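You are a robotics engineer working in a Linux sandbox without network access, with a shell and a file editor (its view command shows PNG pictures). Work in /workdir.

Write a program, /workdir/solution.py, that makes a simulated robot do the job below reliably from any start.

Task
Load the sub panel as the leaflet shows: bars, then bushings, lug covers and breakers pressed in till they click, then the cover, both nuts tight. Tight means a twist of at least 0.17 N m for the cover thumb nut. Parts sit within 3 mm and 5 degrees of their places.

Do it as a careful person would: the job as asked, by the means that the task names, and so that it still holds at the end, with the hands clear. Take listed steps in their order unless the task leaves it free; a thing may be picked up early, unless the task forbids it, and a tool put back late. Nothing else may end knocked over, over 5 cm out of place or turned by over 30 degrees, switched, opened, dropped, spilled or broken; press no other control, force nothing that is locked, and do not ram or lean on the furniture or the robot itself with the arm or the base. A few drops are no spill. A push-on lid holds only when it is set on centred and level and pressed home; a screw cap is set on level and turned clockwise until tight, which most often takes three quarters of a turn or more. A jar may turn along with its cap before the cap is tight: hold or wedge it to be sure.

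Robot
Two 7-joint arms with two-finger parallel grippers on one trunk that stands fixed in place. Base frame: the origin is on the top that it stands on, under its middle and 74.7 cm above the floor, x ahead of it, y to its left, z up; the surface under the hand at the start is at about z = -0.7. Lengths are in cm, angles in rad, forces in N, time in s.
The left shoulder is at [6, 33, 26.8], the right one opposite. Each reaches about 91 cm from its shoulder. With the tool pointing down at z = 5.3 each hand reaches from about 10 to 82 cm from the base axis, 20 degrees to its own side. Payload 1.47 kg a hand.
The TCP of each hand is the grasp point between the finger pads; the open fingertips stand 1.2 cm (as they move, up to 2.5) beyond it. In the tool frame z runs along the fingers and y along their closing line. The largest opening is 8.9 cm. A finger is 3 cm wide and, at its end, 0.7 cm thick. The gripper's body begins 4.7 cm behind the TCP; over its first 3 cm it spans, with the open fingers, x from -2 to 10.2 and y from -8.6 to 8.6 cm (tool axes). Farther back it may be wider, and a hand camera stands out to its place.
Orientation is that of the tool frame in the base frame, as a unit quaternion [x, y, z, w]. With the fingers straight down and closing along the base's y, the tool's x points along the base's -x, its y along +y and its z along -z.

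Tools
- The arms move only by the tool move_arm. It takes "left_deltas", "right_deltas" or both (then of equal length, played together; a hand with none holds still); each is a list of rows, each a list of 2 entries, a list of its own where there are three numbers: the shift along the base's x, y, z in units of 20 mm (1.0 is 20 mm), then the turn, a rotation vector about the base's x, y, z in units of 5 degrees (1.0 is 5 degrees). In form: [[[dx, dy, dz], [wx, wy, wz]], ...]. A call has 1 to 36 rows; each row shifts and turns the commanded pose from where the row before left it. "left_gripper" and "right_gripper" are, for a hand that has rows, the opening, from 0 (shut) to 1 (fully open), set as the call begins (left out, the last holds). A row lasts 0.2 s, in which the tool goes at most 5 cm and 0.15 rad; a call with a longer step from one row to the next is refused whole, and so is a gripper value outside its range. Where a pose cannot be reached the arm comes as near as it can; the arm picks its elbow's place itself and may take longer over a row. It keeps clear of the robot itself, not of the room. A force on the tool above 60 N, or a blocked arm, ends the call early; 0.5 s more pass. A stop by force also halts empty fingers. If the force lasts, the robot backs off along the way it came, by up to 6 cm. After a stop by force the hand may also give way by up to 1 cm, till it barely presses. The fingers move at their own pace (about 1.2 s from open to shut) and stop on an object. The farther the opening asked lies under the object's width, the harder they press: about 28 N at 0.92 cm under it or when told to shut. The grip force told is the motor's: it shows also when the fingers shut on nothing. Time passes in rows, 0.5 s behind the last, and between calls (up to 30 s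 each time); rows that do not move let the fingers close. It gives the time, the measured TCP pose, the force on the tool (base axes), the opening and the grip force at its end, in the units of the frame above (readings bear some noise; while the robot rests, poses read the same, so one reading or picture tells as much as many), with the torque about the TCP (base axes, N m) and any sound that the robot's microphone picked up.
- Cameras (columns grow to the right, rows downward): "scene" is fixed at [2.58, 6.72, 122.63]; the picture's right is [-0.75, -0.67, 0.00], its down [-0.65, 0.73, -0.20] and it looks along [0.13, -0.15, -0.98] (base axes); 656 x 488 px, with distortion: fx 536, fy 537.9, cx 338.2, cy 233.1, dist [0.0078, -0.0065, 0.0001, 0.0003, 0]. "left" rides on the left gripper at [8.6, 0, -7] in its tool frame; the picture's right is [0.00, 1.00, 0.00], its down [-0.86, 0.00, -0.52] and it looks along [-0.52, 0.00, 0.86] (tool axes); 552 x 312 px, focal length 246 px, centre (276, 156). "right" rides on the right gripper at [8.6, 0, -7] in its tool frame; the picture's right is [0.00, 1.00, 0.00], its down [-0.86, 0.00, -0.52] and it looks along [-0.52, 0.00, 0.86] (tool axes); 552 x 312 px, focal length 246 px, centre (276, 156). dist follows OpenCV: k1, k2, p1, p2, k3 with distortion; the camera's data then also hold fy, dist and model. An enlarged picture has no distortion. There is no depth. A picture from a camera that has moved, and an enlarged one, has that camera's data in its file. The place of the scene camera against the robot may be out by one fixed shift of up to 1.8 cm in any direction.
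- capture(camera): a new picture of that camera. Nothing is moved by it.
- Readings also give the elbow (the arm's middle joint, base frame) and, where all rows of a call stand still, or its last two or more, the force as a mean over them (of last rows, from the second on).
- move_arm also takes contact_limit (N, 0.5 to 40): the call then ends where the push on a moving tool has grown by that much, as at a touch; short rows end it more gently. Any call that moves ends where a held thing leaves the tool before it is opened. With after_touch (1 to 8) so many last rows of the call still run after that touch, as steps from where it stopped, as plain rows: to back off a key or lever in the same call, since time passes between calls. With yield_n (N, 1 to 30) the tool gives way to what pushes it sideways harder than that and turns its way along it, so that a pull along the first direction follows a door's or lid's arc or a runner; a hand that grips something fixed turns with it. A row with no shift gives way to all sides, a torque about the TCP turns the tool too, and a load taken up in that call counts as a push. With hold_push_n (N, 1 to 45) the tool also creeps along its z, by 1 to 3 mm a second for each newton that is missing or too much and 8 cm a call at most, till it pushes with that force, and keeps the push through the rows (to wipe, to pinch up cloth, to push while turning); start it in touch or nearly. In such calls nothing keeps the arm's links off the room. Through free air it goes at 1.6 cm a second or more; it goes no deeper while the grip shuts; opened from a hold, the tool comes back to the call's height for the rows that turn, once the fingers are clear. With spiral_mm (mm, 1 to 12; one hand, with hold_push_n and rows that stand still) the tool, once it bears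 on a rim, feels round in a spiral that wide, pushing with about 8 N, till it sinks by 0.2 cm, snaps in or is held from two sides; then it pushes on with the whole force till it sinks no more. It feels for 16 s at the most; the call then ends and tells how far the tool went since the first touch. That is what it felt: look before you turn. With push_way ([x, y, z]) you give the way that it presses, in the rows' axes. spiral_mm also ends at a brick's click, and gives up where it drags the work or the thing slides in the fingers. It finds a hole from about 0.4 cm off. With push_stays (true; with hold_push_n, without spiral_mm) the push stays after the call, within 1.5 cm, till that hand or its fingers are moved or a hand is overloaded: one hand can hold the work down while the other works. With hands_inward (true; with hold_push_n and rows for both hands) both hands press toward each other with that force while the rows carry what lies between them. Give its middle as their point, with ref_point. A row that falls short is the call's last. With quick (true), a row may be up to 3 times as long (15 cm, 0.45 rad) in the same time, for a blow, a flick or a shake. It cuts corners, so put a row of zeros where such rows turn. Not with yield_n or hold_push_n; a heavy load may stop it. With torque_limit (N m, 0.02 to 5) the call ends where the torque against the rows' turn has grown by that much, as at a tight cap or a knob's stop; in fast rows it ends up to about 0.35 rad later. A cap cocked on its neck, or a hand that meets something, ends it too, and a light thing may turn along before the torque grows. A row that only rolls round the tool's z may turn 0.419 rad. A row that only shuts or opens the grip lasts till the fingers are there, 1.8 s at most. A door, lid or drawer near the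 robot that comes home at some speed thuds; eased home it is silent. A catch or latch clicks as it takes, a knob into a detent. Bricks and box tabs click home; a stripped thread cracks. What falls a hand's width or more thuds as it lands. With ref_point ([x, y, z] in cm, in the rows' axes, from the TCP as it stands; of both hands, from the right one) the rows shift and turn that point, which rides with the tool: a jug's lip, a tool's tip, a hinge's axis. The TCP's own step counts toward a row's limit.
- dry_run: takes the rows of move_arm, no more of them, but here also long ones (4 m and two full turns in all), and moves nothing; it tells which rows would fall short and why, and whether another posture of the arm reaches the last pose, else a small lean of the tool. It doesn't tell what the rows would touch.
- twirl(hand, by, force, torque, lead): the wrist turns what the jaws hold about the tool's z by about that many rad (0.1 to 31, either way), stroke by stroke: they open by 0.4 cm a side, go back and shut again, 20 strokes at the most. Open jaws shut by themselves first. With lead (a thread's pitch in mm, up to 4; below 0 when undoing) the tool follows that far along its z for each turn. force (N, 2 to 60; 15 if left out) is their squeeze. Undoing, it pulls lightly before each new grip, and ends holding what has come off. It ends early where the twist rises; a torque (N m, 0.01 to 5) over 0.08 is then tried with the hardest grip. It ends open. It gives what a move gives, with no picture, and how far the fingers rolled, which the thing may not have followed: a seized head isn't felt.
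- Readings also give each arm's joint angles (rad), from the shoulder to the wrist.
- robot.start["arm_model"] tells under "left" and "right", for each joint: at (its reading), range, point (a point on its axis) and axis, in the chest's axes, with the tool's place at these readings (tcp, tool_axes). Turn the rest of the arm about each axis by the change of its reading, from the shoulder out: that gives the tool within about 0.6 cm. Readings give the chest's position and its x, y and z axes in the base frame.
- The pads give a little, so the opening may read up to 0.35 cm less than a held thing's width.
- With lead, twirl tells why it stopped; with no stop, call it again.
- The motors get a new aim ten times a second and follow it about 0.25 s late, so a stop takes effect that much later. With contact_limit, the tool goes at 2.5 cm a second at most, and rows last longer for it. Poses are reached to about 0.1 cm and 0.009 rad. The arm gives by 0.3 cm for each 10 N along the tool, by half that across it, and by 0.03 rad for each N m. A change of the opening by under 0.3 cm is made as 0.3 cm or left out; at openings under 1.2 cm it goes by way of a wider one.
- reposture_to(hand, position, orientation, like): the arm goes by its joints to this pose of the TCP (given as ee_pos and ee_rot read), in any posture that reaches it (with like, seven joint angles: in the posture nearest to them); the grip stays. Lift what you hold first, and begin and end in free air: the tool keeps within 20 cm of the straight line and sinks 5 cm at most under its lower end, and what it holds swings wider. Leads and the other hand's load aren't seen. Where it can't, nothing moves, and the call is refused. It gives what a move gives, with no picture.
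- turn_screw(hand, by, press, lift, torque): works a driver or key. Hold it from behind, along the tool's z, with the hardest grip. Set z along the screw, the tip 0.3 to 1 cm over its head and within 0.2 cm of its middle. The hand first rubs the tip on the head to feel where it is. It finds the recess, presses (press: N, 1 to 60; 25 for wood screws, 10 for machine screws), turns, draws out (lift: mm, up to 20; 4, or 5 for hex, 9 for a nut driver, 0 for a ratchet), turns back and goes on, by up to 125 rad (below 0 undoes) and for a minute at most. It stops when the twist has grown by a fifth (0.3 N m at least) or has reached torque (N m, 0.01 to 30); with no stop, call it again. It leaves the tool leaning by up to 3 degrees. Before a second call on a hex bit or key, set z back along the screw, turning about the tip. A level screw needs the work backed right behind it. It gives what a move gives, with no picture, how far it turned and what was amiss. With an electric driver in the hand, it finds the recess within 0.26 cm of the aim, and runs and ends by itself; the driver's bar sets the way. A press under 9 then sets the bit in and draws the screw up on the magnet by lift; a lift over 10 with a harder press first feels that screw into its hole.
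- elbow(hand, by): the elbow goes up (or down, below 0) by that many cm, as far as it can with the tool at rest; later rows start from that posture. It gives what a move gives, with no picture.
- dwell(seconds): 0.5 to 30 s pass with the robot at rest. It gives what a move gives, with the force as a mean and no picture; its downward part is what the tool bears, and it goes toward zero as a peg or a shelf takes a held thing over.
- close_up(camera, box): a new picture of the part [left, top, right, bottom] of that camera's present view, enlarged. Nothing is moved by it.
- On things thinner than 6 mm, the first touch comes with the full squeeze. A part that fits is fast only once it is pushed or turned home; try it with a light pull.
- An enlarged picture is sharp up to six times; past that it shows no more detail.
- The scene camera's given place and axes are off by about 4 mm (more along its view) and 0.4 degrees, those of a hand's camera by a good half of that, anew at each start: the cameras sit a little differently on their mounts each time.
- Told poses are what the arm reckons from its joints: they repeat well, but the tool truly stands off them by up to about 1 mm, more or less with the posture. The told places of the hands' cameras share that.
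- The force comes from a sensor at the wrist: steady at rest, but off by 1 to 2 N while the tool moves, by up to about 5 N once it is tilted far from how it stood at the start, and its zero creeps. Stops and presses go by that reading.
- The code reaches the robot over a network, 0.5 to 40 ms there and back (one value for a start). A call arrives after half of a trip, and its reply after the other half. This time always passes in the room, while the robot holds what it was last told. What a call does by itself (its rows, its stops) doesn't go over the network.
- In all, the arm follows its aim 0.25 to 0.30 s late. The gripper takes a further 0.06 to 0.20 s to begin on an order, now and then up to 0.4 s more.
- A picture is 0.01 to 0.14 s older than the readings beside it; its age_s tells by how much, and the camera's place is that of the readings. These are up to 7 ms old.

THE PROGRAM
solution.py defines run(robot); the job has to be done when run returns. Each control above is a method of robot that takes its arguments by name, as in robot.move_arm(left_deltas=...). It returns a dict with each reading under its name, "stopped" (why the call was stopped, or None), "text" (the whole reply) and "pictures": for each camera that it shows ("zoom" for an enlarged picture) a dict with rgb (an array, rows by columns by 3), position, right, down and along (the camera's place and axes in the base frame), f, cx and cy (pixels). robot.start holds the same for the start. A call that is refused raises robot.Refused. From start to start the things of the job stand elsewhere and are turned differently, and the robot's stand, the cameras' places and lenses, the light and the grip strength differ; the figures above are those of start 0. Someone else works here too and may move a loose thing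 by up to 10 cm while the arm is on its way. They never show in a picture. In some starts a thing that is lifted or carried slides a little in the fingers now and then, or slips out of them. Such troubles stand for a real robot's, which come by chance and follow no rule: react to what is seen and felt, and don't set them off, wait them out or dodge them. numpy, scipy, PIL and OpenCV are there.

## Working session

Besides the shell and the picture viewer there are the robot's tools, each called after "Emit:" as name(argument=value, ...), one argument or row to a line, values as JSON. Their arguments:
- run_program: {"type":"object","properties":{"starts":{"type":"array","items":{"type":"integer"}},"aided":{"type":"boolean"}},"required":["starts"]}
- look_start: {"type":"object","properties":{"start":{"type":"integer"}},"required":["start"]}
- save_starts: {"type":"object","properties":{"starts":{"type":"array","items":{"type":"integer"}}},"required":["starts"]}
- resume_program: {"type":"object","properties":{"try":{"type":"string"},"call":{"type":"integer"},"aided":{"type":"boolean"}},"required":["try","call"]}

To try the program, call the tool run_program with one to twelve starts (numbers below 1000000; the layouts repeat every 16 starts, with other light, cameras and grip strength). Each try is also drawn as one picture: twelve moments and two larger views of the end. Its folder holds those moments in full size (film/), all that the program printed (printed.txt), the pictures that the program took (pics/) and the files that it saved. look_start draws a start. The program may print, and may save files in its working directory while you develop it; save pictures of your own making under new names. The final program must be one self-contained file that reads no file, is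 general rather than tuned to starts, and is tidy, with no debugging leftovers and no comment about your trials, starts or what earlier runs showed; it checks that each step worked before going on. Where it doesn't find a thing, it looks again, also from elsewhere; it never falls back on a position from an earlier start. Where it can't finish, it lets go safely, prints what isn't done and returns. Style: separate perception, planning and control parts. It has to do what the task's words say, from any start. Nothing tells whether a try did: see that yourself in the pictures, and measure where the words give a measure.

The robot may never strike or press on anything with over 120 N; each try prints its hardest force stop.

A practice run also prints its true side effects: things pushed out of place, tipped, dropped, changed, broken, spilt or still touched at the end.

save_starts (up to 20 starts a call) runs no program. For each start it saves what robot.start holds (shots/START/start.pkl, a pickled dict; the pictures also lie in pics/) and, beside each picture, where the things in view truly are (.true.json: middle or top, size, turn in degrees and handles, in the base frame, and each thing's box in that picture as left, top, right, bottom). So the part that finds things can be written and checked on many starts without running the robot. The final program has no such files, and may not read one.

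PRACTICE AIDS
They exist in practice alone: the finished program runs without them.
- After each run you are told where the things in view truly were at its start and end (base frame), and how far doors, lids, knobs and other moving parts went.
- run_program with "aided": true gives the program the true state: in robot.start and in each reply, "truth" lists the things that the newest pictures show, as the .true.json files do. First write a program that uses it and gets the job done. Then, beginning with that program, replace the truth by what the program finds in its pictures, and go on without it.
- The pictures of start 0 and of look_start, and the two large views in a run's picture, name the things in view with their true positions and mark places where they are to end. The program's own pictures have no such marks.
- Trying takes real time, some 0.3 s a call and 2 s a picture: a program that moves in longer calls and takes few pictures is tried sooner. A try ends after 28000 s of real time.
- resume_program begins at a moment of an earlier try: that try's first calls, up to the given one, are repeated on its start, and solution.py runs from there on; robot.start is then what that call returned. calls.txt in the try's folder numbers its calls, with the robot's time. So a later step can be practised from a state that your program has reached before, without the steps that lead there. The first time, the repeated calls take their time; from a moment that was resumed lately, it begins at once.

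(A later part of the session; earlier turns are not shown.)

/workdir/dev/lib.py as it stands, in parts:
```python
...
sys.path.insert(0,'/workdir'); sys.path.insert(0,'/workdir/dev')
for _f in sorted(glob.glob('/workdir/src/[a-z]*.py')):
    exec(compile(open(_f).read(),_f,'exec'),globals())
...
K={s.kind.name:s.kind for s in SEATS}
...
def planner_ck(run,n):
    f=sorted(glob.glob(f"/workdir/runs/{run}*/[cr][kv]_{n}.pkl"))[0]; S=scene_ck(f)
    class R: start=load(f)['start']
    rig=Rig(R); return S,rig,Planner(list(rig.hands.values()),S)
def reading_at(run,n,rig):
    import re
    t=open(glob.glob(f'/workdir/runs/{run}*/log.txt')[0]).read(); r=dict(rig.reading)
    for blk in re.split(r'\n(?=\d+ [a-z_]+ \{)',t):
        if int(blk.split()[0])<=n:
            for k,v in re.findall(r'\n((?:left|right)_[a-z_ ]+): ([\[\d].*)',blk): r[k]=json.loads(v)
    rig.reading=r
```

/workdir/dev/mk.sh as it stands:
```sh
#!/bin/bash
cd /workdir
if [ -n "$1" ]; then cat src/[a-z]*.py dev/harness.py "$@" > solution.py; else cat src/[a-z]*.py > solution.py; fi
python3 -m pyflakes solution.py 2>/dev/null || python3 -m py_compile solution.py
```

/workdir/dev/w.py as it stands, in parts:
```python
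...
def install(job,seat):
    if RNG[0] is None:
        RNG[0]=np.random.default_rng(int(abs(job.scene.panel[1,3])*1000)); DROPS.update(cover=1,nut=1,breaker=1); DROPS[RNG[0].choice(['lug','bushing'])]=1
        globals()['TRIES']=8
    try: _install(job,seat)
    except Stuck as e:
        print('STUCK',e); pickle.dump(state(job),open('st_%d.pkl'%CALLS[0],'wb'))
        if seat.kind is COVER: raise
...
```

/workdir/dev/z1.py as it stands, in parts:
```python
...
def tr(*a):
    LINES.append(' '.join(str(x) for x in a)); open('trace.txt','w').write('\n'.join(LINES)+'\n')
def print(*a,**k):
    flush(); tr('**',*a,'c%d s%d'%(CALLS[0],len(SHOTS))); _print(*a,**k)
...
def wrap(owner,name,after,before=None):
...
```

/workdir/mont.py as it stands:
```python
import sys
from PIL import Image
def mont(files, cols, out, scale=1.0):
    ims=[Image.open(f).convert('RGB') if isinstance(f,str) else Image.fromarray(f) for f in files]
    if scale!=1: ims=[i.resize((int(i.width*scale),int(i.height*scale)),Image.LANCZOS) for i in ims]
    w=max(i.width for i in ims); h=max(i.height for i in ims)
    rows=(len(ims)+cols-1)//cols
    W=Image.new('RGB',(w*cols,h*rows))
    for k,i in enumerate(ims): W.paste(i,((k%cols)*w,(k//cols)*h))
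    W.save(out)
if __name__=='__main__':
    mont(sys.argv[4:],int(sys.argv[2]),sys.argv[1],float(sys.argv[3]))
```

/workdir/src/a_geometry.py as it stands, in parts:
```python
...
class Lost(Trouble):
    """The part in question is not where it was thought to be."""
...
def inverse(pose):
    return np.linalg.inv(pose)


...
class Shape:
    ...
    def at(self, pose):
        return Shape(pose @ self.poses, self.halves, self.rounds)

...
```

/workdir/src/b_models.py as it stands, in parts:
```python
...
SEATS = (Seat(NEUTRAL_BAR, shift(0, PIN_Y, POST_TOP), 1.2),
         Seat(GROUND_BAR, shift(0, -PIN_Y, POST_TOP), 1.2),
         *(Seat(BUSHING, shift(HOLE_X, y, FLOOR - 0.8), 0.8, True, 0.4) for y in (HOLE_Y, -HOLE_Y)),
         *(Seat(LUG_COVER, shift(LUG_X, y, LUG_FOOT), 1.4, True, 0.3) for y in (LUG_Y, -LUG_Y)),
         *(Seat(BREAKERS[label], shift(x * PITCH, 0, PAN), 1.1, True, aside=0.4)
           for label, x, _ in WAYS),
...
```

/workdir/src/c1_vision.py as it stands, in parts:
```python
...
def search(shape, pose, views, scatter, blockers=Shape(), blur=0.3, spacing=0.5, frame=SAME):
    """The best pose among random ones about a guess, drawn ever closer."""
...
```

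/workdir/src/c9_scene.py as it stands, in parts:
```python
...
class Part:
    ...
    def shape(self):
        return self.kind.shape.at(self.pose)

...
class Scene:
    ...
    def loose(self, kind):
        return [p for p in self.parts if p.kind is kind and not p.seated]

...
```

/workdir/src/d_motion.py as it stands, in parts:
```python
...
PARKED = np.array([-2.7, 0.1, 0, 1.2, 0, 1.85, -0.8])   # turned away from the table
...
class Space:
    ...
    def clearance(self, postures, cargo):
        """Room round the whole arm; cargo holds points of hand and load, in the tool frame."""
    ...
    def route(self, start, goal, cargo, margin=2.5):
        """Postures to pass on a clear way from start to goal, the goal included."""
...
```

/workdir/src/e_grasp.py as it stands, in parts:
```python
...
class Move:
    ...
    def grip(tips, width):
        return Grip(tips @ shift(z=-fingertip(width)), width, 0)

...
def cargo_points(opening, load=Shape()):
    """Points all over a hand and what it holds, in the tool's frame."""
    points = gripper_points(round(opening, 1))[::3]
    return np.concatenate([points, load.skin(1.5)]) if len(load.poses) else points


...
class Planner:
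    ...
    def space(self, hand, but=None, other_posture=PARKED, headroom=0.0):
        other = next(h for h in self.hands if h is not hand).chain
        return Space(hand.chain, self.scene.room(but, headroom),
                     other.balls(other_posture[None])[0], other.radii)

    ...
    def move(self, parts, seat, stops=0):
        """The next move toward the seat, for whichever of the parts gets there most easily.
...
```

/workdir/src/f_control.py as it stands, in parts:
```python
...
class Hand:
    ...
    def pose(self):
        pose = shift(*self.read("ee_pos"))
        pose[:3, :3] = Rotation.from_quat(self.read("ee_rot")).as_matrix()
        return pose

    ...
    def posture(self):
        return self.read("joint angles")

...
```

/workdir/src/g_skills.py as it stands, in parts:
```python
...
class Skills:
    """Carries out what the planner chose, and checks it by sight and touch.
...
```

```bash
cd /workdir && (python3 dev/t_plan.py 2 5 > /tmp/p1.txt 2>&1 & python3 dev/t_plan.py 8 13 > /tmp/p2.txt 2>&1; wait; cat /tmp/p1.txt /tmp/p2.txt | cut -c1-420); cat > dev/w2.py <<'E'

# practice only: make the seat check fail once for each sort of part
DENIED=set(); _inspect=Skills.inspect
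def inspect(sk,hand,part):
    _inspect(sk,hand,part)
    if part.kind.name not in DENIED and part.kind.name[:2] not in ('30','20'):
        DENIED.add(part.kind.name); raise Lost('denied')
Skills.inspect=inspect
wrap(Job,'check_seat',lambda r,c,job,part:tr('  check_seat',part.seated))
E
sed -i 's/DROPS.update(cover=1,nut=1,breaker=1)/DROPS.update(cover=0,nut=1,breaker=2)/; s/DROPS\[RNG\[0\].choice(\[.lug.,.bushing.\])\]=1/DROPS["bushing"]=1/' dev/w.py && grep -n 'DROPS.update' dev/w.py && dev/mk.sh dev/z1.py dev/w.py dev/w2.py
```

```text
Traceback (most recent call last):
  File "/workdir/dev/t_plan.py", line 23, in <module>
    S=scene_of(s); rig=Rig(R); pl=Planner(list(rig.hands.values()),S); out=[]; t0=time.time()
  File "/workdir/dev/t_plan.py", line 8, in scene_of
    sc=load(f'/workdir/data/scene{s}.pkl'); P=sc['P']
  File "/workdir/dev/lib.py", line 7, in load
    def load(f): return pickle.load(open(f,'rb'))
                                    ~~~~^^^^^^^^
FileNotFoundError: [Errno 2] No such file or directory: '/workdir/data/scene2.pkl'
Traceback (most recent call last):
  File "/workdir/dev/t_plan.py", line 23, in <module>
    S=scene_of(s); rig=Rig(R); pl=Planner(list(rig.hands.values()),S); out=[]; t0=time.time()
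  File "/workdir/dev/t_plan.py", line 8, in scene_of
    sc=load(f'/workdir/data/scene{s}.pkl'); P=sc['P']
  File "/workdir/dev/lib.py", line 7, in load
    def load(f): return pickle.load(open(f,'rb'))
                                    ~~~~^^^^^^^^
FileNotFoundError: [Errno 2] No such file or directory: '/workdir/data/scene8.pkl'
24:        RNG[0]=np.random.default_rng(int(abs(job.scene.panel[1,3])*1000)); DROPS.update(cover=0,nut=1,breaker=2); DROPS["bushing"]=1
```

```bash
cd /workdir && sed -i "s#glob.glob('/workdir/src/\[a-z\]\*.py')#glob.glob(__import__('os').environ.get('SRC','/workdir/src')+'/[a-z]*.py')#" dev/lib.py && cat > dev/t_reg.py <<'E'
from lib import *
import re
for run in ('060_start98','061_start103','052_start27'):
    L=[l for l in open(f'/workdir/runs/{run}/trace.txt') if re.match(r'[\w ]+? (left|right) ',l) and l[0]!=' ']
    for l in [l for i,l in enumerate(L) if i%5==0 or 'PASS' in l or 'w0.0' in l][:7]:
        name=re.match(r'([\w ]+?) (left|right) ',l).group(1); n=int(re.search(r' c(\d+) t',l).group(1))
        S,rig,P=planner_ck(run,n); k=K[name]; seat=[s for s in SEATS if s.kind is k][-len(S.loose(k))]
        try: m=P.move(S.loose(k),seat); print(run,n,name,m.hand.name,m.seats,m.grip.width,m.leave.pose[:3,3].round(1),round(m.cost,2))
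        except Stuck as e: print(run,n,e)
E
(SRC=/workdir/data/src_w13b python3 dev/t_reg.py > /tmp/p1.txt 2>&1 & python3 dev/t_reg.py > /tmp/p2.txt 2>&1; wait); diff /tmp/p1.txt /tmp/p2.txt; wc -l /tmp/p2.txt; tail -3 /tmp/p2.txt
```

```text
16 /tmp/p2.txt
061_start103 1079 20 A breaker left True 4.36 [31.1  2.3  4.1] 6.61
052_start27 124 bushing left True 2.9 [ 30.5 -29.9   1.3] 10.22
052_start27 350 neutral bar left False 1.6 [60.  10.  15.6] 11.19
```

Emit:
run_program(
  starts=[103,107,109,110,112,113],
  aided=true,
)

```text
start 103: the program ran to its end; ended at 6763 s after 4207 calls; force stops 0; side effects: none; picture: runs/063_start103/film.png
truly, at the start (base frame, cm): silver neutral bar middle [31.4, -47.3, 0.3], turned 118.0 degrees; copper ground bar middle [60.3, -33.2, 0.3], turned -95.0 degrees; gray panel cover middle [39.0, 40.6, 2.2], turned -136.0 degrees; black double breaker middle [19.9, -18.6, 2.0], turned 23.0 degrees; gray single breaker middle [49.3, -19.0, 0.8], turned -123.0 degrees; black single breaker middle [40.1, -41.1, 0.8], turned -166.0 degrees; gray double breaker middle [14.8, -6.9, 2.0], turned -72.0 degrees; white single breaker middle [51.8, -38.1, 0.8], turned 71.0 degrees; black single breaker middle [37.1, -22.2, 0.8], turned -11.0 degrees; black cable bushing middle [36.1, 20.2, 0.7], turned -66.0 degrees; cover thumb nut middle [51.2, 15.6, 0.3], turned 113.0 degrees; black cable bushing middle [11.3, 24.0, 0.7], turned 64.0 degrees; yellow lug cover middle [46.7, -7.2, 0.6], turned 152.0 degrees; cover thumb nut middle [41.3, 13.1, 0.3], turned -13.0 degrees; leaflet middle [66.8, 2.1, 12.8], turned -81.0 degrees; panel cover rest middle [41.7, 37.7, 0.2], turned -63.0 degrees
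truly, at the end (base frame, cm): copper ground bar middle [25.3, -2.1, 4.8], turned 96.0 degrees; gray panel cover middle [31.7, -1.4, 9.7], turned 96.0 degrees; black double breaker middle [30.7, 6.1, 7.4], turned -84.0 degrees; gray single breaker middle [31.1, 2.3, 7.4], turned -84.0 degrees; black single breaker middle [40.1, -41.1, 0.8], turned -166.0 degrees; gray double breaker middle [31.8, -4.0, 7.4], turned -84.0 degrees; white single breaker middle [51.8, -38.1, 0.8], turned 71.0 degrees; black single breaker middle [33.2, -12.6, 4.9], turned 96.0 degrees; black cable bushing middle [30.4, 10.9, 4.9], turned 19.0 degrees; cover thumb nut middle [37.1, 12.8, 9.5], turned -89.0 degrees; black cable bushing middle [11.3, 24.0, 0.7], turned 64.0 degrees; yellow lug cover middle [46.7, -7.2, 0.6], turned 152.0 degrees; cover thumb nut middle [26.0, -15.8, 9.5], turned -49.0 degrees
Looking again: denied.
Looking again: denied.
Looking again: dropped.
STUCK no hand can get hold of the bushing
STUCK no hand can get hold of the bushing
STUCK no hand reaches the seat of the lug cover
STUCK no hand reaches the seat of the lug cover
Looking again: the 60 A breaker has been moved.
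Looking again: denied.
Looking again: dropped.
Looking again: the fingertips did not touch the 15 A breaker.
Looking again: the fingertips did not touch the 15 A breaker.
Looking again: the fingertips did not touch the 15 A breaker.
Looking again: the fingertips did not touch the 15 A breaker.
Looking again: the fingertips did not touch the 15 A breaker.
Looking again: the fingertips did not touch the 15 A breaker.
STUCK the 15 A breaker could not be seated
Looking again: dropped.
STUCK no hand reaches the seat of the GFI breaker
STUCK the 15 A breaker could not be seated
Looking again: denied.
Looking again: dropped.
Looking again: the fingers did not get to the thumb nut.
Looking again: denied.
The panel is loaded and both nuts are tight.

start 107: the program ran to its end; ended at 4240 s after 2859 calls; force stops 0; side effects: none; picture: runs/063_start107/film.png
truly, at the start (base frame, cm): silver neutral bar middle [46.4, -56.4, 0.4], turned 10.0 degrees; copper ground bar middle [22.8, -39.3, 0.4], turned 160.0 degrees; gray panel cover middle [26.1, 16.2, 2.3], turned 174.0 degrees; black double breaker middle [12.6, -23.1, 2.1], turned 13.0 degrees; gray single breaker middle [37.7, -46.7, 0.9], turned 27.0 degrees; black single breaker middle [25.2, -48.1, 0.9], turned -55.0 degrees; gray double breaker middle [41.3, -32.9, 2.1], turned -119.0 degrees; black single breaker middle [38.7, -63.7, 0.9], turned 104.0 degrees; black cable bushing middle [12.9, -5.5, 0.8], turned -179.0 degrees; yellow lug cover middle [47.3, -2.3, 0.7], turned 103.0 degrees; cover thumb nut middle [40.9, -5.9, 0.4], turned -119.0 degrees; black cable bushing middle [39.9, -0.1, 0.8], turned 123.0 degrees; yellow lug cover middle [49.3, -18.1, 0.7], turned -58.0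 degrees; cover thumb nut middle [57.5, 6.0, 0.4], turned 70.0 degrees; leaflet middle [64.0, -23.5, 12.9], turned -94.0 degrees; panel cover rest middle [28.6, 17.3, 0.3], turned -87.0 degrees
truly, at the end (base frame, cm): silver neutral bar middle [34.7, -17.5, 4.9], turned -94.0 degrees; copper ground bar middle [22.2, -16.7, 4.9], turned -94.0 degrees; gray panel cover middle [28.4, -17.2, 9.8], turned 86.0 degrees; black double breaker middle [28.9, -9.5, 7.5], turned -93.0 degrees; gray single breaker middle [54.0, 18.0, 2.9], turned -60.0 degrees; black single breaker middle [27.8, -26.0, 7.5], turned -93.0 degrees; gray double breaker middle [28.3, -19.7, 7.5], turned -94.0 degrees; white single breaker middle [28.0, -23.5, 7.5], turned -94.0 degrees; black single breaker middle [28.5, -15.9, 7.5], turned -93.0 degrees; yellow lug cover middle [31.9, -4.5, 4.6], turned 86.0 degrees; cover thumb nut middle [20.5, -30.2, 9.6], turned -50.0 degrees; black cable bushing middle [39.9, -0.1, 0.8], turned 123.0 degrees; yellow lug cover middle [26.7, -4.2, 4.6], turned 176.0 degrees; cover thumb nut middle [36.4, -4.0, 9.6], turned -27.0 degrees
Looking again: denied.
Looking again: denied.
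Looking again: dropped.
Looking again: denied.
Looking again: the bushing could not be lifted.
STUCK no hand can get hold of the bushing
STUCK no hand can get hold of the bushing
Looking again: denied.
Looking again: denied.
Looking again: the part slipped out of the fingers.
Looking again: dropped.
Looking again: the part slipped out of the fingers.
Trying again: the 20 A breaker lies otherwise than was thought.
Looking again: the part slipped out of the fingers.
STUCK the 20 A breaker could not be seated
Looking again: dropped.
Looking again: denied.
Looking again: denied.
Looking again: denied.
Looking again: dropped.
Looking again: the part slipped out of the fingers.
Looking again: denied.
The panel is loaded and both nuts are tight.

start 109: the program ran to its end; ended at 3381 s after 2277 calls; force stops 0; side effects: none; picture: runs/063_start109/film.png
truly, at the start (base frame, cm): silver neutral bar middle [43.9, -63.7, -0.1], turned 20.0 degrees; copper ground bar middle [46.6, -48.1, -0.1], turned -83.0 degrees; gray panel cover middle [36.5, 15.6, 1.8], turned -99.0 degrees; black double breaker middle [55.5, -54.2, 1.6], turned -135.0 degrees; gray single breaker middle [7.4, -48.7, 0.4], turned -41.0 degrees; black single breaker middle [10.4, -60.1, 0.4], turned 164.0 degrees; gray double breaker middle [26.7, -45.5, 1.6], turned 106.0 degrees; white single breaker middle [37.7, -53.8, 0.4], turned -162.0 degrees; black single breaker middle [22.9, -62.4, 0.4], turned -124.0 degrees; black cable bushing middle [15.1, -8.8, 0.3], turned 63.0 degrees; yellow lug cover middle [50.3, 2.0, 0.2], turned -22.0 degrees; cover thumb nut middle [48.2, -23.3, -0.1], turned -81.0 degrees; black cable bushing middle [15.9, -24.3, 0.3], turned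 -40.0 degrees; yellow lug cover middle [39.7, -40.7, 0.2], turned 42.0 degrees; cover thumb nut middle [45.9, -7.7, -0.1], turned 56.0 degrees; panel cover rest middle [42.4, 10.5, -0.2], turned -94.0 degrees
truly, at the end (base frame, cm): silver neutral bar middle [35.9, -24.1, 4.4], turned 88.0 degrees; copper ground bar middle [23.3, -23.6, 4.4], turned -92.0 degrees; gray panel cover middle [29.5, -23.9, 9.3], turned -93.0 degrees; black double breaker middle [29.9, -16.2, 6.9], turned -92.0 degrees; gray single breaker middle [29.8, -20.1, 6.9], turned -92.0 degrees; black single breaker middle [29.2, -32.8, 7.1], turned -92.0 degrees; gray double breaker middle [29.5, -26.4, 7.1], turned -92.0 degrees; white single breaker middle [29.3, -30.2, 7.1], turned -93.0 degrees; black single breaker middle [29.6, -22.6, 6.9], turned -92.0 degrees; yellow lug cover middle [27.5, -11.0, 4.1], turned 178.0 degrees; cover thumb nut middle [37.3, -10.6, 9.1], turned 57.0 degrees; black cable bushing middle [15.9, -24.3, 0.3], turned -40.0 degrees; cover thumb nut middle [21.9, -37.2, 9.1], turned -171.0 degrees
Looking again: the neutral bar has been moved.
Looking again: the part slipped out of the fingers.
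Looking again: denied.
Looking again: denied.
Looking again: dropped.
STUCK no hand can get hold of the bushing
STUCK no hand can get hold of the bushing
Looking again: denied.
Looking again: denied.
Looking again: dropped.
Looking again: the part slipped out of the fingers.
Looking again: the part slipped out of the fingers.
Looking again: denied.
Looking again: denied.
Looking again: the part slipped out of the fingers.
Looking again: the part slipped out of the fingers.
Looking again: denied.
Looking again: dropped.
Looking again: denied.
The panel is loaded and both nuts are tight.

start 110: the program ran to its end; ended at 3140 s after 1965 calls; force stops 0; side effects: none; picture: runs/063_start110/film.png
truly, at the start (base frame, cm): silver neutral bar middle [22.7, -8.9, 0.1], turned -30.0 degrees; copper ground bar middle [56.0, -17.6, 0.1], turned -131.0 degrees; gray panel cover middle [26.6, 56.2, 1.8], turned 20.0 degrees; black double breaker middle [21.6, -22.4, 1.8], turned 41.0 degrees; gray single breaker middle [35.0, -31.3, 0.5], turned -42.0 degrees; black single breaker middle [43.5, -23.3, 0.5], turned 36.0 degrees; gray double breaker middle [37.9, -9.9, 1.8], turned 113.0 degrees; white single breaker middle [9.2, 14.2, 0.5], turned -161.0 degrees; black single breaker middle [46.0, 0.0, 0.5], turned 77.0 degrees; black cable bushing middle [17.5, 20.4, 0.4], turned 66.0 degrees; yellow lug cover middle [37.9, 29.7, 0.3], turned 128.0 degrees; cover thumb nut middle [28.9, 35.4, 0.0], turned -36.0 degrees; black cable bushing middle [42.6, 24.0, 0.4], turned -120.0 degrees; yellow lug cover middle [45.7, 16.6, 0.3], turned 132.0 degrees; cover thumb nut middle [49.6, 11.2, 0.0], turned -51.0 degrees; leaflet middle [64.1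, 12.3, 12.5], turned -97.0 degrees
truly, at the end (base frame, cm): copper ground bar middle [22.9, 13.6, 4.6], turned 85.0 degrees; gray panel cover middle [29.3, 13.0, 9.5], turned -95.0 degrees; black double breaker middle [29.9, 20.6, 7.1], turned -96.0 degrees; gray single breaker middle [29.5, 16.8, 7.1], turned -96.0 degrees; black single breaker middle [29.3, 14.3, 7.1], turned -95.0 degrees; gray double breaker middle [28.9, 10.5, 7.1], turned -95.0 degrees; white single breaker middle [28.6, 6.7, 7.1], turned -95.0 degrees; black single breaker middle [28.3, 4.2, 7.1], turned -96.0 degrees; black cable bushing middle [17.5, 20.4, 0.4], turned 66.0 degrees; yellow lug cover middle [27.8, 26.0, 4.2], turned 175.0 degrees; cover thumb nut middle [37.5, 25.9, 9.2], turned 77.0 degrees; black cable bushing middle [24.8, 0.8, 2.3], turned 114.0 degrees; yellow lug cover middle [33.0, 25.5, 4.2], turned 85.0 degrees; cover thumb nut middle [20.8, 0.2, 9.2], turned 70.0 degrees
Looking again: denied.
Looking again: denied.
Looking again: dropped.
STUCK no hand can get hold of the bushing
STUCK no hand can get hold of the bushing
Looking again: denied.
Looking again: dropped.
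Looking again: dropped.
Looking again: denied.
Looking again: denied.
Looking again: denied.
Looking again: denied.
Looking again: dropped.
Looking again: denied.
The panel is loaded and both nuts are tight.

start 112: the program ran to its end; ended at 4081 s after 2687 calls; force stops 0; side effects: none; picture: runs/063_start112/film.png
truly, at the start (base frame, cm): silver neutral bar middle [40.3, -51.8, 0.1], turned -90.0 degrees; copper ground bar middle [44.2, -18.8, 0.1], turned -120.0 degrees; gray panel cover middle [46.5, 40.3, 2.0], turned 97.0 degrees; gray single breaker middle [11.5, -45.5, 0.6], turned 102.0 degrees; black single breaker middle [34.5, -36.9, 0.6], turned 126.0 degrees; gray double breaker middle [43.7, 1.6, 1.8], turned -25.0 degrees; white single breaker middle [32.6, -49.4, 0.6], turned 158.0 degrees; black single breaker middle [56.9, -32.6, 0.6], turned -87.0 degrees; black cable bushing middle [15.5, 16.5, 0.5], turned -164.0 degrees; yellow lug cover middle [26.6, 14.6, 0.4], turned -109.0 degrees; cover thumb nut middle [34.6, 14.2, 0.1], turned -70.0 degrees; black cable bushing middle [15.1, -5.7, 0.5], turned -180.0 degrees; yellow lug cover middle [39.8, 16.9, 0.4], turned 157.0 degrees; cover thumb nut middle [25.5, 20.1, 0.1], turned -80.0 degrees; leaflet middle [63.5, -1.4, 12.6], turned -90.0 degrees
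truly, at the end (base frame, cm): copper ground bar middle [22.2, -2.8, 4.6], turned 90.0 degrees; gray panel cover middle [28.6, -3.0, 9.5], turned 90.0 degrees; black double breaker middle [28.6, 4.8, 7.2], turned -90.0 degrees; gray single breaker middle [28.6, 0.9, 7.2], turned -90.0 degrees; black single breaker middle [28.5, -11.8, 7.2], turned -91.0 degrees; gray double breaker middle [28.5, -5.4, 7.2], turned -90.0 degrees; white single breaker middle [28.5, -9.2, 7.2], turned -91.0 degrees; black single breaker middle [28.5, -1.6, 7.2], turned -90.0 degrees; cover thumb nut middle [35.7, 10.7, 9.3], turned -36.0 degrees; yellow lug cover middle [31.2, 9.9, 4.3], turned 0.0 degrees; cover thumb nut middle [21.4, -16.4, 9.3], turned -176.0 degrees
Looking again: the part slipped out of the fingers.
Looking again: denied.
Looking again: denied.
Looking again: the bushing has been moved.
Looking again: dropped.
Looking again: the part slipped out of the fingers.
Looking again: denied.
STUCK no hand can get hold of the bushing
STUCK no hand can get hold of the bushing
Looking again: denied.
Looking again: denied.
Looking again: denied.
Looking again: the part slipped out of the fingers.
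Looking again: dropped.
Looking again: the part slipped out of the fingers.
Looking again: denied.
Looking again: the part slipped out of the fingers.
Looking again: dropped.
Looking again: denied.
Looking again: dropped.
Looking again: denied.
The panel is loaded and both nuts are tight.

start 113: the program ran to its end; ended at 3701 s after 2323 calls; force stops 0; side effects: none; picture: runs/063_start113/film.png
truly, at the start (base frame, cm): silver neutral bar middle [59.6, -41.2, 0.6], turned 49.0 degrees; copper ground bar middle [41.8, -19.8, 0.6], turned -65.0 degrees; gray panel cover middle [38.6, 32.6, 2.4], turned -14.0 degrees; black double breaker middle [23.4, -36.0, 2.3], turned 97.0 degrees; gray single breaker middle [1.2, -16.0, 1.0], turned -129.0 degrees; black single breaker middle [38.2, -51.9, 1.0], turned 85.0 degrees; gray double breaker middle [41.3, -6.4, 2.3], turned -146.0 degrees; white single breaker middle [39.6, -32.7, 1.0], turned 99.0 degrees; black cable bushing middle [29.5, 14.9, 0.9], turned -60.0 degrees; yellow lug cover middle [18.5, -3.3, 0.8], turned 67.0 degrees; cover thumb nut middle [24.2, 17.3, 0.5], turned -101.0 degrees; black cable bushing middle [36.4, 13.8, 0.9], turned 15.0 degrees; yellow lug cover middle [10.3, 2.8, 0.8], turned 9.0 degrees; cover thumb nut middle [46.4, 11.4, 0.5], turned -20.0 degrees; leaflet middle [63.2, -11.3, 13.0], turned -96.0 degrees; panel cover rest middle [39.4, 26.7, 0.5], turned -88.0 degrees
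truly, at the end (base frame, cm): silver neutral bar middle [34.9, -8.5, 5.1], turned 85.0 degrees; copper ground bar middle [22.4, -7.4, 5.1], turned 86.0 degrees; gray panel cover middle [28.7, -7.9, 10.0], turned 85.0 degrees; black double breaker middle [29.3, -0.3, 7.6], turned -95.0 degrees; gray single breaker middle [0.8, -17.6, 1.0], turned -68.0 degrees; black single breaker middle [28.8, -6.7, 7.6], turned -95.0 degrees; gray double breaker middle [28.5, -10.4, 7.6], turned -95.0 degrees; white single breaker middle [28.2, -14.2, 7.6], turned -94.0 degrees; black single breaker middle [28.0, -16.8, 7.6], turned -95.0 degrees; black cable bushing middle [29.5, 14.9, 0.9], turned -60.0 degrees; cover thumb nut middle [36.8, 5.1, 9.7], turned -119.0 degrees; black cable bushing middle [30.7, -20.7, 2.7], turned 72.0 degrees; cover thumb nut middle [20.5, -20.9, 9.7], turned 76.0 degrees
Looking again: denied.
Looking again: denied.
Looking again: dropped.
STUCK no hand can get hold of the bushing
STUCK no hand can get hold of the bushing
Looking again: denied.
Looking again: denied.
Trying again: no clear way for the arm.
Trying again: no clear way for the arm.
Trying again: no clear way for the arm.
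Trying again: no clear way for the arm.
Trying again: no clear way for the arm.
Trying again: no clear way for the arm.
Trying again: no clear way for the arm.
Looking again: the part slipped out of the fingers.
STUCK the 20 A breaker could not be seated
Looking again: the part slipped out of the fingers.
Looking again: denied.
Looking again: dropped.
Looking again: denied.
Trying again: the 15 A breaker lies otherwise than was thought.
Looking again: dropped.
Looking again: denied.
Looking again: dropped.
Looking again: denied.
The panel is loaded and both nuts are tight.
```

```bash
cd /workdir && dev/mk.sh && grep -v -e '^  inhand' -e '^    ' runs/063_start113/trace.txt | cut -c1-170 | grep -A24 -m1 '^20 A'; grep -n -B1 -A4 '^20 A' runs/060_start97/trace.txt | grep '20 A' | cut -c1-150
```

```text
20 A breaker left to [12 14]up1 from [1.2 -16.0 1.0] up-0.0 w7.6 tilt45 cost18 c1057 t2176
** Trying again: no clear way for the arm. c1062 s332
20 A breaker left to [12 14]up1 from [1.2 -16.0 1.0] up-0.0 w7.6 tilt60 cost20 c1062 t2217
** Trying again: no clear way for the arm. c1063 s332
20 A breaker left to [12 14]up1 from [1.2 -16.0 1.0] up-0.0 w4.4 tilt60 cost21 c1063 t2247
** Trying again: no clear way for the arm. c1064 s332
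20 A breaker left to [12 14]up1 from [1.2 -16.0 1.0] up-0.0 w7.6 tilt45 cost23 c1064 t2280
  seen [0.09 0.05 -0.08] [-0 0 -0] s332  [0.02 -0.01 -0.00]0.76(0.76) [-0.03 0.00 0.02]0.73(0.84) [-0.06 -0.08 0.00]0.74
** Trying again: no clear way for the arm. c1093 s336
20 A breaker right to [12 14]up1 from [1.2 -16.0 1.0] up-0.0 w7.6 tilt45 cost23 c1093 t2356
** Trying again: no clear way for the arm. c1094 s336
20 A breaker left to [12 14]up1 from [1.2 -16.0 1.0] up-0.0 w7.6 tilt30 cost22 c1094 t2375
  seen [0.14 0.06 -0.08] [0 -0 1] s336  [0.02 0.00 -0.05]0.84(0.82) [-0.02 -0.01 0.03]0.82(0.79) [0.07 0.03 0.00]0.73
** Trying again: no clear way for the arm. c1116 s340
20 A breaker left to [12 14]up1 from [1.2 -16.0 1.0] up-0.0 w7.6 tilt60 cost25 c1116 t2431
** Trying again: no clear way for the arm. c1117 s340
20 A breaker left to [12 14]up1 from [1.2 -16.0 1.0] up-0.0 w7.6 tilt60 cost20 c1117 t2440
  seen [-0.26 -0.13 0.06] [-0 0 -0] s340  [0.04 0.03 -0.02]0.72(0.71) [0.01 0.03 -0.07]0.74(0.72) [0.04 -0.08 -0.00]0.71
** Looking again: the part slipped out of the fingers. c1148 s344
  search [4.0 -14.9 10.1]
  review [4 -15] c1173 t2522 gone [] new ['20 A breaker[0.9 -17.7 1.0]up-0.0'] missing [] strays 10
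  spot [1 -18 1] [2] c1187 s356+4 t2540 [0.8 -17.6 1.0] tilt90 sup0.88 [('e breaker', 90)]
** STUCK the 20 A breaker could not be seated c1187 s360
15 A breaker right to [34 -46]up1 from [38.1 -52.0 1.0] up0.0 w7.6 tilt45 cost13 c1187 t2542
  seen [0.03 0.05 -0.00] [0 0 1] s360  [-0.02 0.01 -0.13]0.91(0.94) [-0.02 -0.01 0.07]0.95(0.97) [-0.08 0.02 0.00]0.94
43:20 A breaker left to [64 26]up1 from [1.1 -16.0 0.9] up-0.0 w7.6 tilt30 cost18 c466 t797
45:20 A breaker right to [12 14]up1 from [1.1 -16.0 0.9] up-0.0 w7.6 tilt45 cost19 c471 t834
47:20 A breaker right SEAT from [12.0 14.0 3.1] up1.0 w4.4 tilt0 cost7 c503 t894
```

```bash
cd /workdir && sed -n 1,40p src/d_motion.py; sed -n 132,258p src/d_motion.py
```

```text
# =============================================================================
# Planning: the arms' postures and paths
# =============================================================================

SWEEP = np.array([1, 1, 1, 1, 0.6, 1, 0.4])     # how much each joint's motion counts
PARKED = np.array([-2.7, 0.1, 0, 1.2, 0, 1.85, -0.8])   # turned away from the table


class Chain:
    """Kinematics and outline of one arm; every method takes stacks of postures."""

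    def __init__(self, start, name):
        model = start["arm_model"][name]
        chest = shift(*start["chest position"])
        chest[:3, :3] = np.transpose(start["chest axes"])
        self.points = moved(chest, np.array(model["point"], float))
        self.axes = np.array(model["axis"]) @ chest[:3, :3].T
        self.axes /= length(self.axes)[:, None]
        self.limits = np.array(model["range"], float)
        self.shoulder = self.points[0].copy()
        self.side = np.sign(self.shoulder[1])
        tool = shift(*model["tcp"])
        tool[:3, :3] = Rotation.from_matrix(np.transpose(model["tool_axes"])).as_matrix()
        undo = self.frames(-np.array([model["at"]]), reverse=True)[0]
        self.straight_tool = undo[7] @ chest @ tool
        self.points = np.array([moved(undo[k], self.points[k:k + 1])[0] for k in range(7)])
        self.axes = np.array([undo[k, :3, :3] @ self.axes[k] for k in range(7)])
        self._fill_with_balls()

    def _fill_with_balls(self):
        """Outline links and hand by balls, and list the pairs of them that could meet."""
        balls = []
        for link, a, b, radius in LINKS:
            for share in np.linspace(0, 1, int(length(np.subtract(b, a)) / 3.5) + 2):
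                centre = np.add(a, share * np.subtract(b, a)) * (1, -self.side, 1)
                balls.append((link, *(centre + self.shoulder), radius))
        hand = ([(0, y, z, 4.0) for y in (-2, 2) for z in (-7.5, -12.5)]
                + [(0, y, -6, 2.2) for y in (-6.5, 6.5)] + [(0, y, -1, 2.6) for y in (-4, 0, 4)]
                + [(-4.5, 0, -9.8, 2.6), (9.2, 0, -8.2, 2.2), (5.5, 0, -10.2, 1.6)])
        for *centre, radius in hand:
        return (12 * np.maximum(0, 0.5 - self.slack(postures)) + 0.1 * (30 - elbow[:, 2])
                + 20 * np.maximum(0, 0.3 - nimble) + 0.3 * np.abs(postures[:, 2])
                + 0.2 * np.abs(postures[:, 4]))


class Space:
    """The room as one arm meets it: things to keep clear of, and the other arm."""

    def __init__(self, chain, obstacles, other_balls, other_radii):
        self.chain, self.obstacles = chain, obstacles
        self.other_balls, self.other_radii = other_balls.astype(np.float32), other_radii

    def _from_other_arm(self, points, radii):
        """How far each set of balls stays from the other arm."""
        flat = points.reshape(-1, 3).astype(np.float32)
        square = ((flat ** 2).sum(1)[:, None] + (self.other_balls ** 2).sum(1)
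                  - 2 * flat @ self.other_balls.T)
        apart = (np.sqrt(np.maximum(square, 0)) - self.other_radii).min(1)
        return (apart.reshape(points.shape[:2]) - radii).min(1)

    def link_clearance(self, postures):
        """Room round the arm's links; the hand counts only against the robot itself."""
        chain = self.chain
        balls = chain.balls(postures)
        links = (chain.links >= 2) & (chain.links < 7)
        room = (self.obstacles.distance(balls[:, links], 12) - chain.radii[links]).min(1)
        apart = self._from_other_arm(balls, chain.radii + (chain.links < 7))
        return np.minimum.reduce([room, chain.self_clearance(balls) + 1.0, apart - 0.5])

    def clearance(self, postures, cargo):
        """Room round the whole arm; cargo holds points of hand and load, in the tool frame."""
        points = moved(self.chain.tool(postures), cargo)
        own = self.chain.balls(postures)[:, self.chain.links <= 4]
        tips = points[:, ::7]
        apart = length(tips[:, :, None] - own[:, None]) - self.chain.radii[self.chain.links <= 4]
        return np.minimum.reduce([self.link_clearance(postures), apart.min((1, 2)),
                                  self.obstacles.distance(points, 4).min(1),
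                                  self._from_other_arm(points, 0.0) - 1.5])

    def tracks(self, paths, near=None):
        """Ways to lead the tool along paths of poses (n, steps, 4, 4), the best first.

        Each is (cost, number of the path, postures along it).
        """
        postures, owner = self.chain.postures_for(paths[:, -1])
        if not len(owner):
            return []
        track = [postures]
        good = np.ones(len(owner), bool)
        for step in range(paths.shape[1] - 2, -1, -1):
            postures, reached = self.chain.follow(postures, paths[owner, step])
            good &= reached & (self.chain.slack(postures) > 0.08)
            track.insert(0, postures)
        track, owner = np.stack(track, 1)[good], owner[good]
        if not len(owner):
            return []
        flat = track.reshape(-1, 7)
        room = self.link_clearance(flat).reshape(len(owner), -1).min(1)
        cost = (self.chain.awkwardness(flat).reshape(len(owner), -1).max(1)
                + 0.6 * np.maximum(0, 4.5 - room))
        if near is not None:
            cost += 0.3 * length(track[:, 0] - near)
        return [(cost[k], owner[k], track[k]) for k in np.argsort(cost) if room[k] > 1.0]

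    def _stepping_stones(self, start, goal, cargo, margin, scatter):
        """Clear postures above and about the straight way from start to goal."""
        between = start + np.linspace(0, 1, 5)[:, None] * (goal - start)
        stones = []
        for height in (5, 12, 22):
            poses = shift(z=height) @ self.chain.tool(between)
            postures, reached = self.chain.follow(between, poses, 10)
            stones.append(postures[reached])
        for bend in (0.9, 1.5):
            aloft = between * (1, 0, 0, 0, 1, 1, 1) + (0, 0, 0, bend, 0, 0, 0)
            stones += [aloft[::2], aloft[::4] * (0, 1, 1, 1, 1, 1, 1)]
        stones = np.concatenate(stones + [between])
        extra = stones[RANDOM.integers(len(stones), size=120)] + RANDOM.normal(0, scatter, (120, 7))
        stones = np.concatenate([stones, extra])
        stones = stones[self.chain.slack(stones) > 0.08]
        return stones[self.clearance(stones, cargo) > margin][:70]

    def route(self, start, goal, cargo, margin=2.5):
        """Postures to pass on a clear way from start to goal, the goal included."""
        ends = self.clearance(np.array([start, goal]), cargo)

        def is_clear(a, b):
            count = int(np.abs(b - a).max() / 0.05) + 2
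            line = a + np.linspace(0, 1, count)[:, None] * (b - a)
            tcp = self.chain.tool(np.concatenate([line, [start, goal]]))[:, :3, 3]
            need = np.minimum(margin, np.min([ends[k] - 0.3 + 0.1 * length(tcp[:-2] - tcp[k - 2])
                                              for k in (0, 1)], axis=0))
            return bool((self.clearance(line, cargo) > need).all())

        if is_clear(start, goal):
            return [goal]
        for scatter in (0.3, 0.6, 0.9):
            nodes = [start, goal, *self._stepping_stones(start, goal, cargo, margin, scatter)]
            queue, done, checks = [(0.0, 0.0, [0])], set(), 0
            while queue and checks < 250:
                _, spent, path = heapq.heappop(queue)
                if path[-1] in done:
                    continue
                checks += 1
                if len(path) > 1 and not is_clear(nodes[path[-2]], nodes[path[-1]]):
                    continue
                if path[-1] == 1:
                    return [nodes[k] for k in path[1:]]
                done.add(path[-1])
                for k in set(range(len(nodes))) - done:
                    cost = spent + 0.3 + length(nodes[k] - nodes[path[-1]])
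                    guess = cost + 1.5 * length(nodes[k] - goal) + 0.3 * (k != 1)
                    heapq.heappush(queue, (guess, cost, path + [k]))
        raise NoWay("no clear way for the arm")


def looking(eye, target, rolls=range(0, 360, 30)):
    """Tool poses whose camera stands at the eye and looks at the target."""
    along = np.subtract(target, eye) / length(np.subtract(target, eye))
    right = np.cross((1, 0, 0), along)
    camera = shift(*eye)
    camera[:3, :3] = np.transpose([right, np.cross(along, right), along * length(right)])
    camera[:3, :3] /= length(right)
    return np.array([camera @ turn("z", roll) @ inverse(CAMERA) for roll in rolls])
```

```bash
cd /workdir && grep -c 'no clear way' runs/0[56]*/trace.txt | grep -v ':0'; cat > dev/t_way.py <<'E'
from lib import *
cases=[]
for run,n in (('063_start113',1057),('060_start97',466)):
    S,rig,P=planner_ck(run,n); reading_at(run,n,rig); k=K['20 A breaker']; seat=[s for s in SEATS if s.kind is k][0]
    for i in range(5 if '113' in run else 2):
        m=P.move(S.loose(k),seat); h=m.hand; P.spurned.append(m.take.pose@m.grip.tool)
        sp=P.space(h,None,PARKED,4.5); c=cargo_points(m.take.opening)
        sp2=P.space(h,m.part,PARKED,4.5); c2=cargo_points(m.grip.width,k.shape.at(inverse(m.grip.tool)))
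        res=[]
        for s,a,b,cc in ((sp,h.posture,m.take.posture,c),(sp2,m.take.posture,m.leave.posture,c2)):
            t=time.time()
            try: r=len(s.route(a,b,cc))
            except NoWay: r='NO'
            res.append((r,round(time.time()-t,1),s.clearance(np.array([a,b]),cc).round(1).tolist())); cases.append((run,n,h.name,s is sp2,a,b,cc))
        print(run,h.name,round(m.cost,1),m.take.posture.round(2),m.leave.posture.round(2),res,flush=True)
pickle.dump(cases,open('/workdir/data/ways.pkl','wb'))
E
python3 dev/t_way.py
```

```text
runs/053_start33/trace.txt:2
runs/054_start50/trace.txt:1
runs/060_start97/trace.txt:1
runs/063_start113/trace.txt:7
063_start113 left 18.3 [ 1.21  0.96  1.09  1.52 -1.12  1.96 -0.31] [ 0.33  0.19 -0.02  2.62 -2.49 -1.03  0.28] [('NO', 20.4, [4.0, 2.7]), ('NO', 15.3, [2.9, 4.0])]
063_start113 left 19.6 [ 2.69  1.17 -1.09  1.44  0.09  1.59  2.03] [ 1.38 -0.26  0.01  2.64 -0.1   1.28 -0.14] [('NO', 23.6, [4.0, 3.3]), ('NO', 16.8, [3.5, 3.5])]
063_start113 left 20.5 [ 2.64  1.21 -1.08  1.28  0.1   1.7   2.03] [ 1.39 -0.29  0.    2.57 -0.09  1.39 -0.14] [('NO', 21.9, [4.0, 3.7]), ('NO', 15.9, [3.7, 4.0])]
063_start113 left 23.3 [ 1.21  0.96  1.09  1.52 -1.12  1.96 -0.31] [ 0.33  0.19 -0.02  2.62 -2.49 -1.03  0.28] [('NO', 17.7, [4.0, 2.7]), ('NO', 16.8, [2.9, 4.0])]
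063_start113 left 22.1 [ 0.98  0.75  1.11  1.75 -0.95  1.62 -0.38] [ 2.39  0.47  0.01  2.57  2.43 -1.12 -0.07] [(2, 5.4, [4.0, 2.4]), ('NO', 13.7, [2.7, 3.0])]
060_start97 left 18.2 [ 1.01  0.8   1.11  1.72 -0.98  1.63 -0.35] [-0.2   0.36  0.56  2.21 -1.9   0.89  2.38] [('NO', 17.7, [4.0, 2.6]), (3, 2.7, [2.8, 4.0])]
060_start97 right 19.1 [ 2.61 -0.53  0.04  2.97 -0.59  1.31  2.59] [ 1.12  0.41 -0.01  1.91  0.72  1.32  0.74] [(3, 2.6, [4.0, 4.0]), (4, 9.0, [4.0, 4.0])]
```

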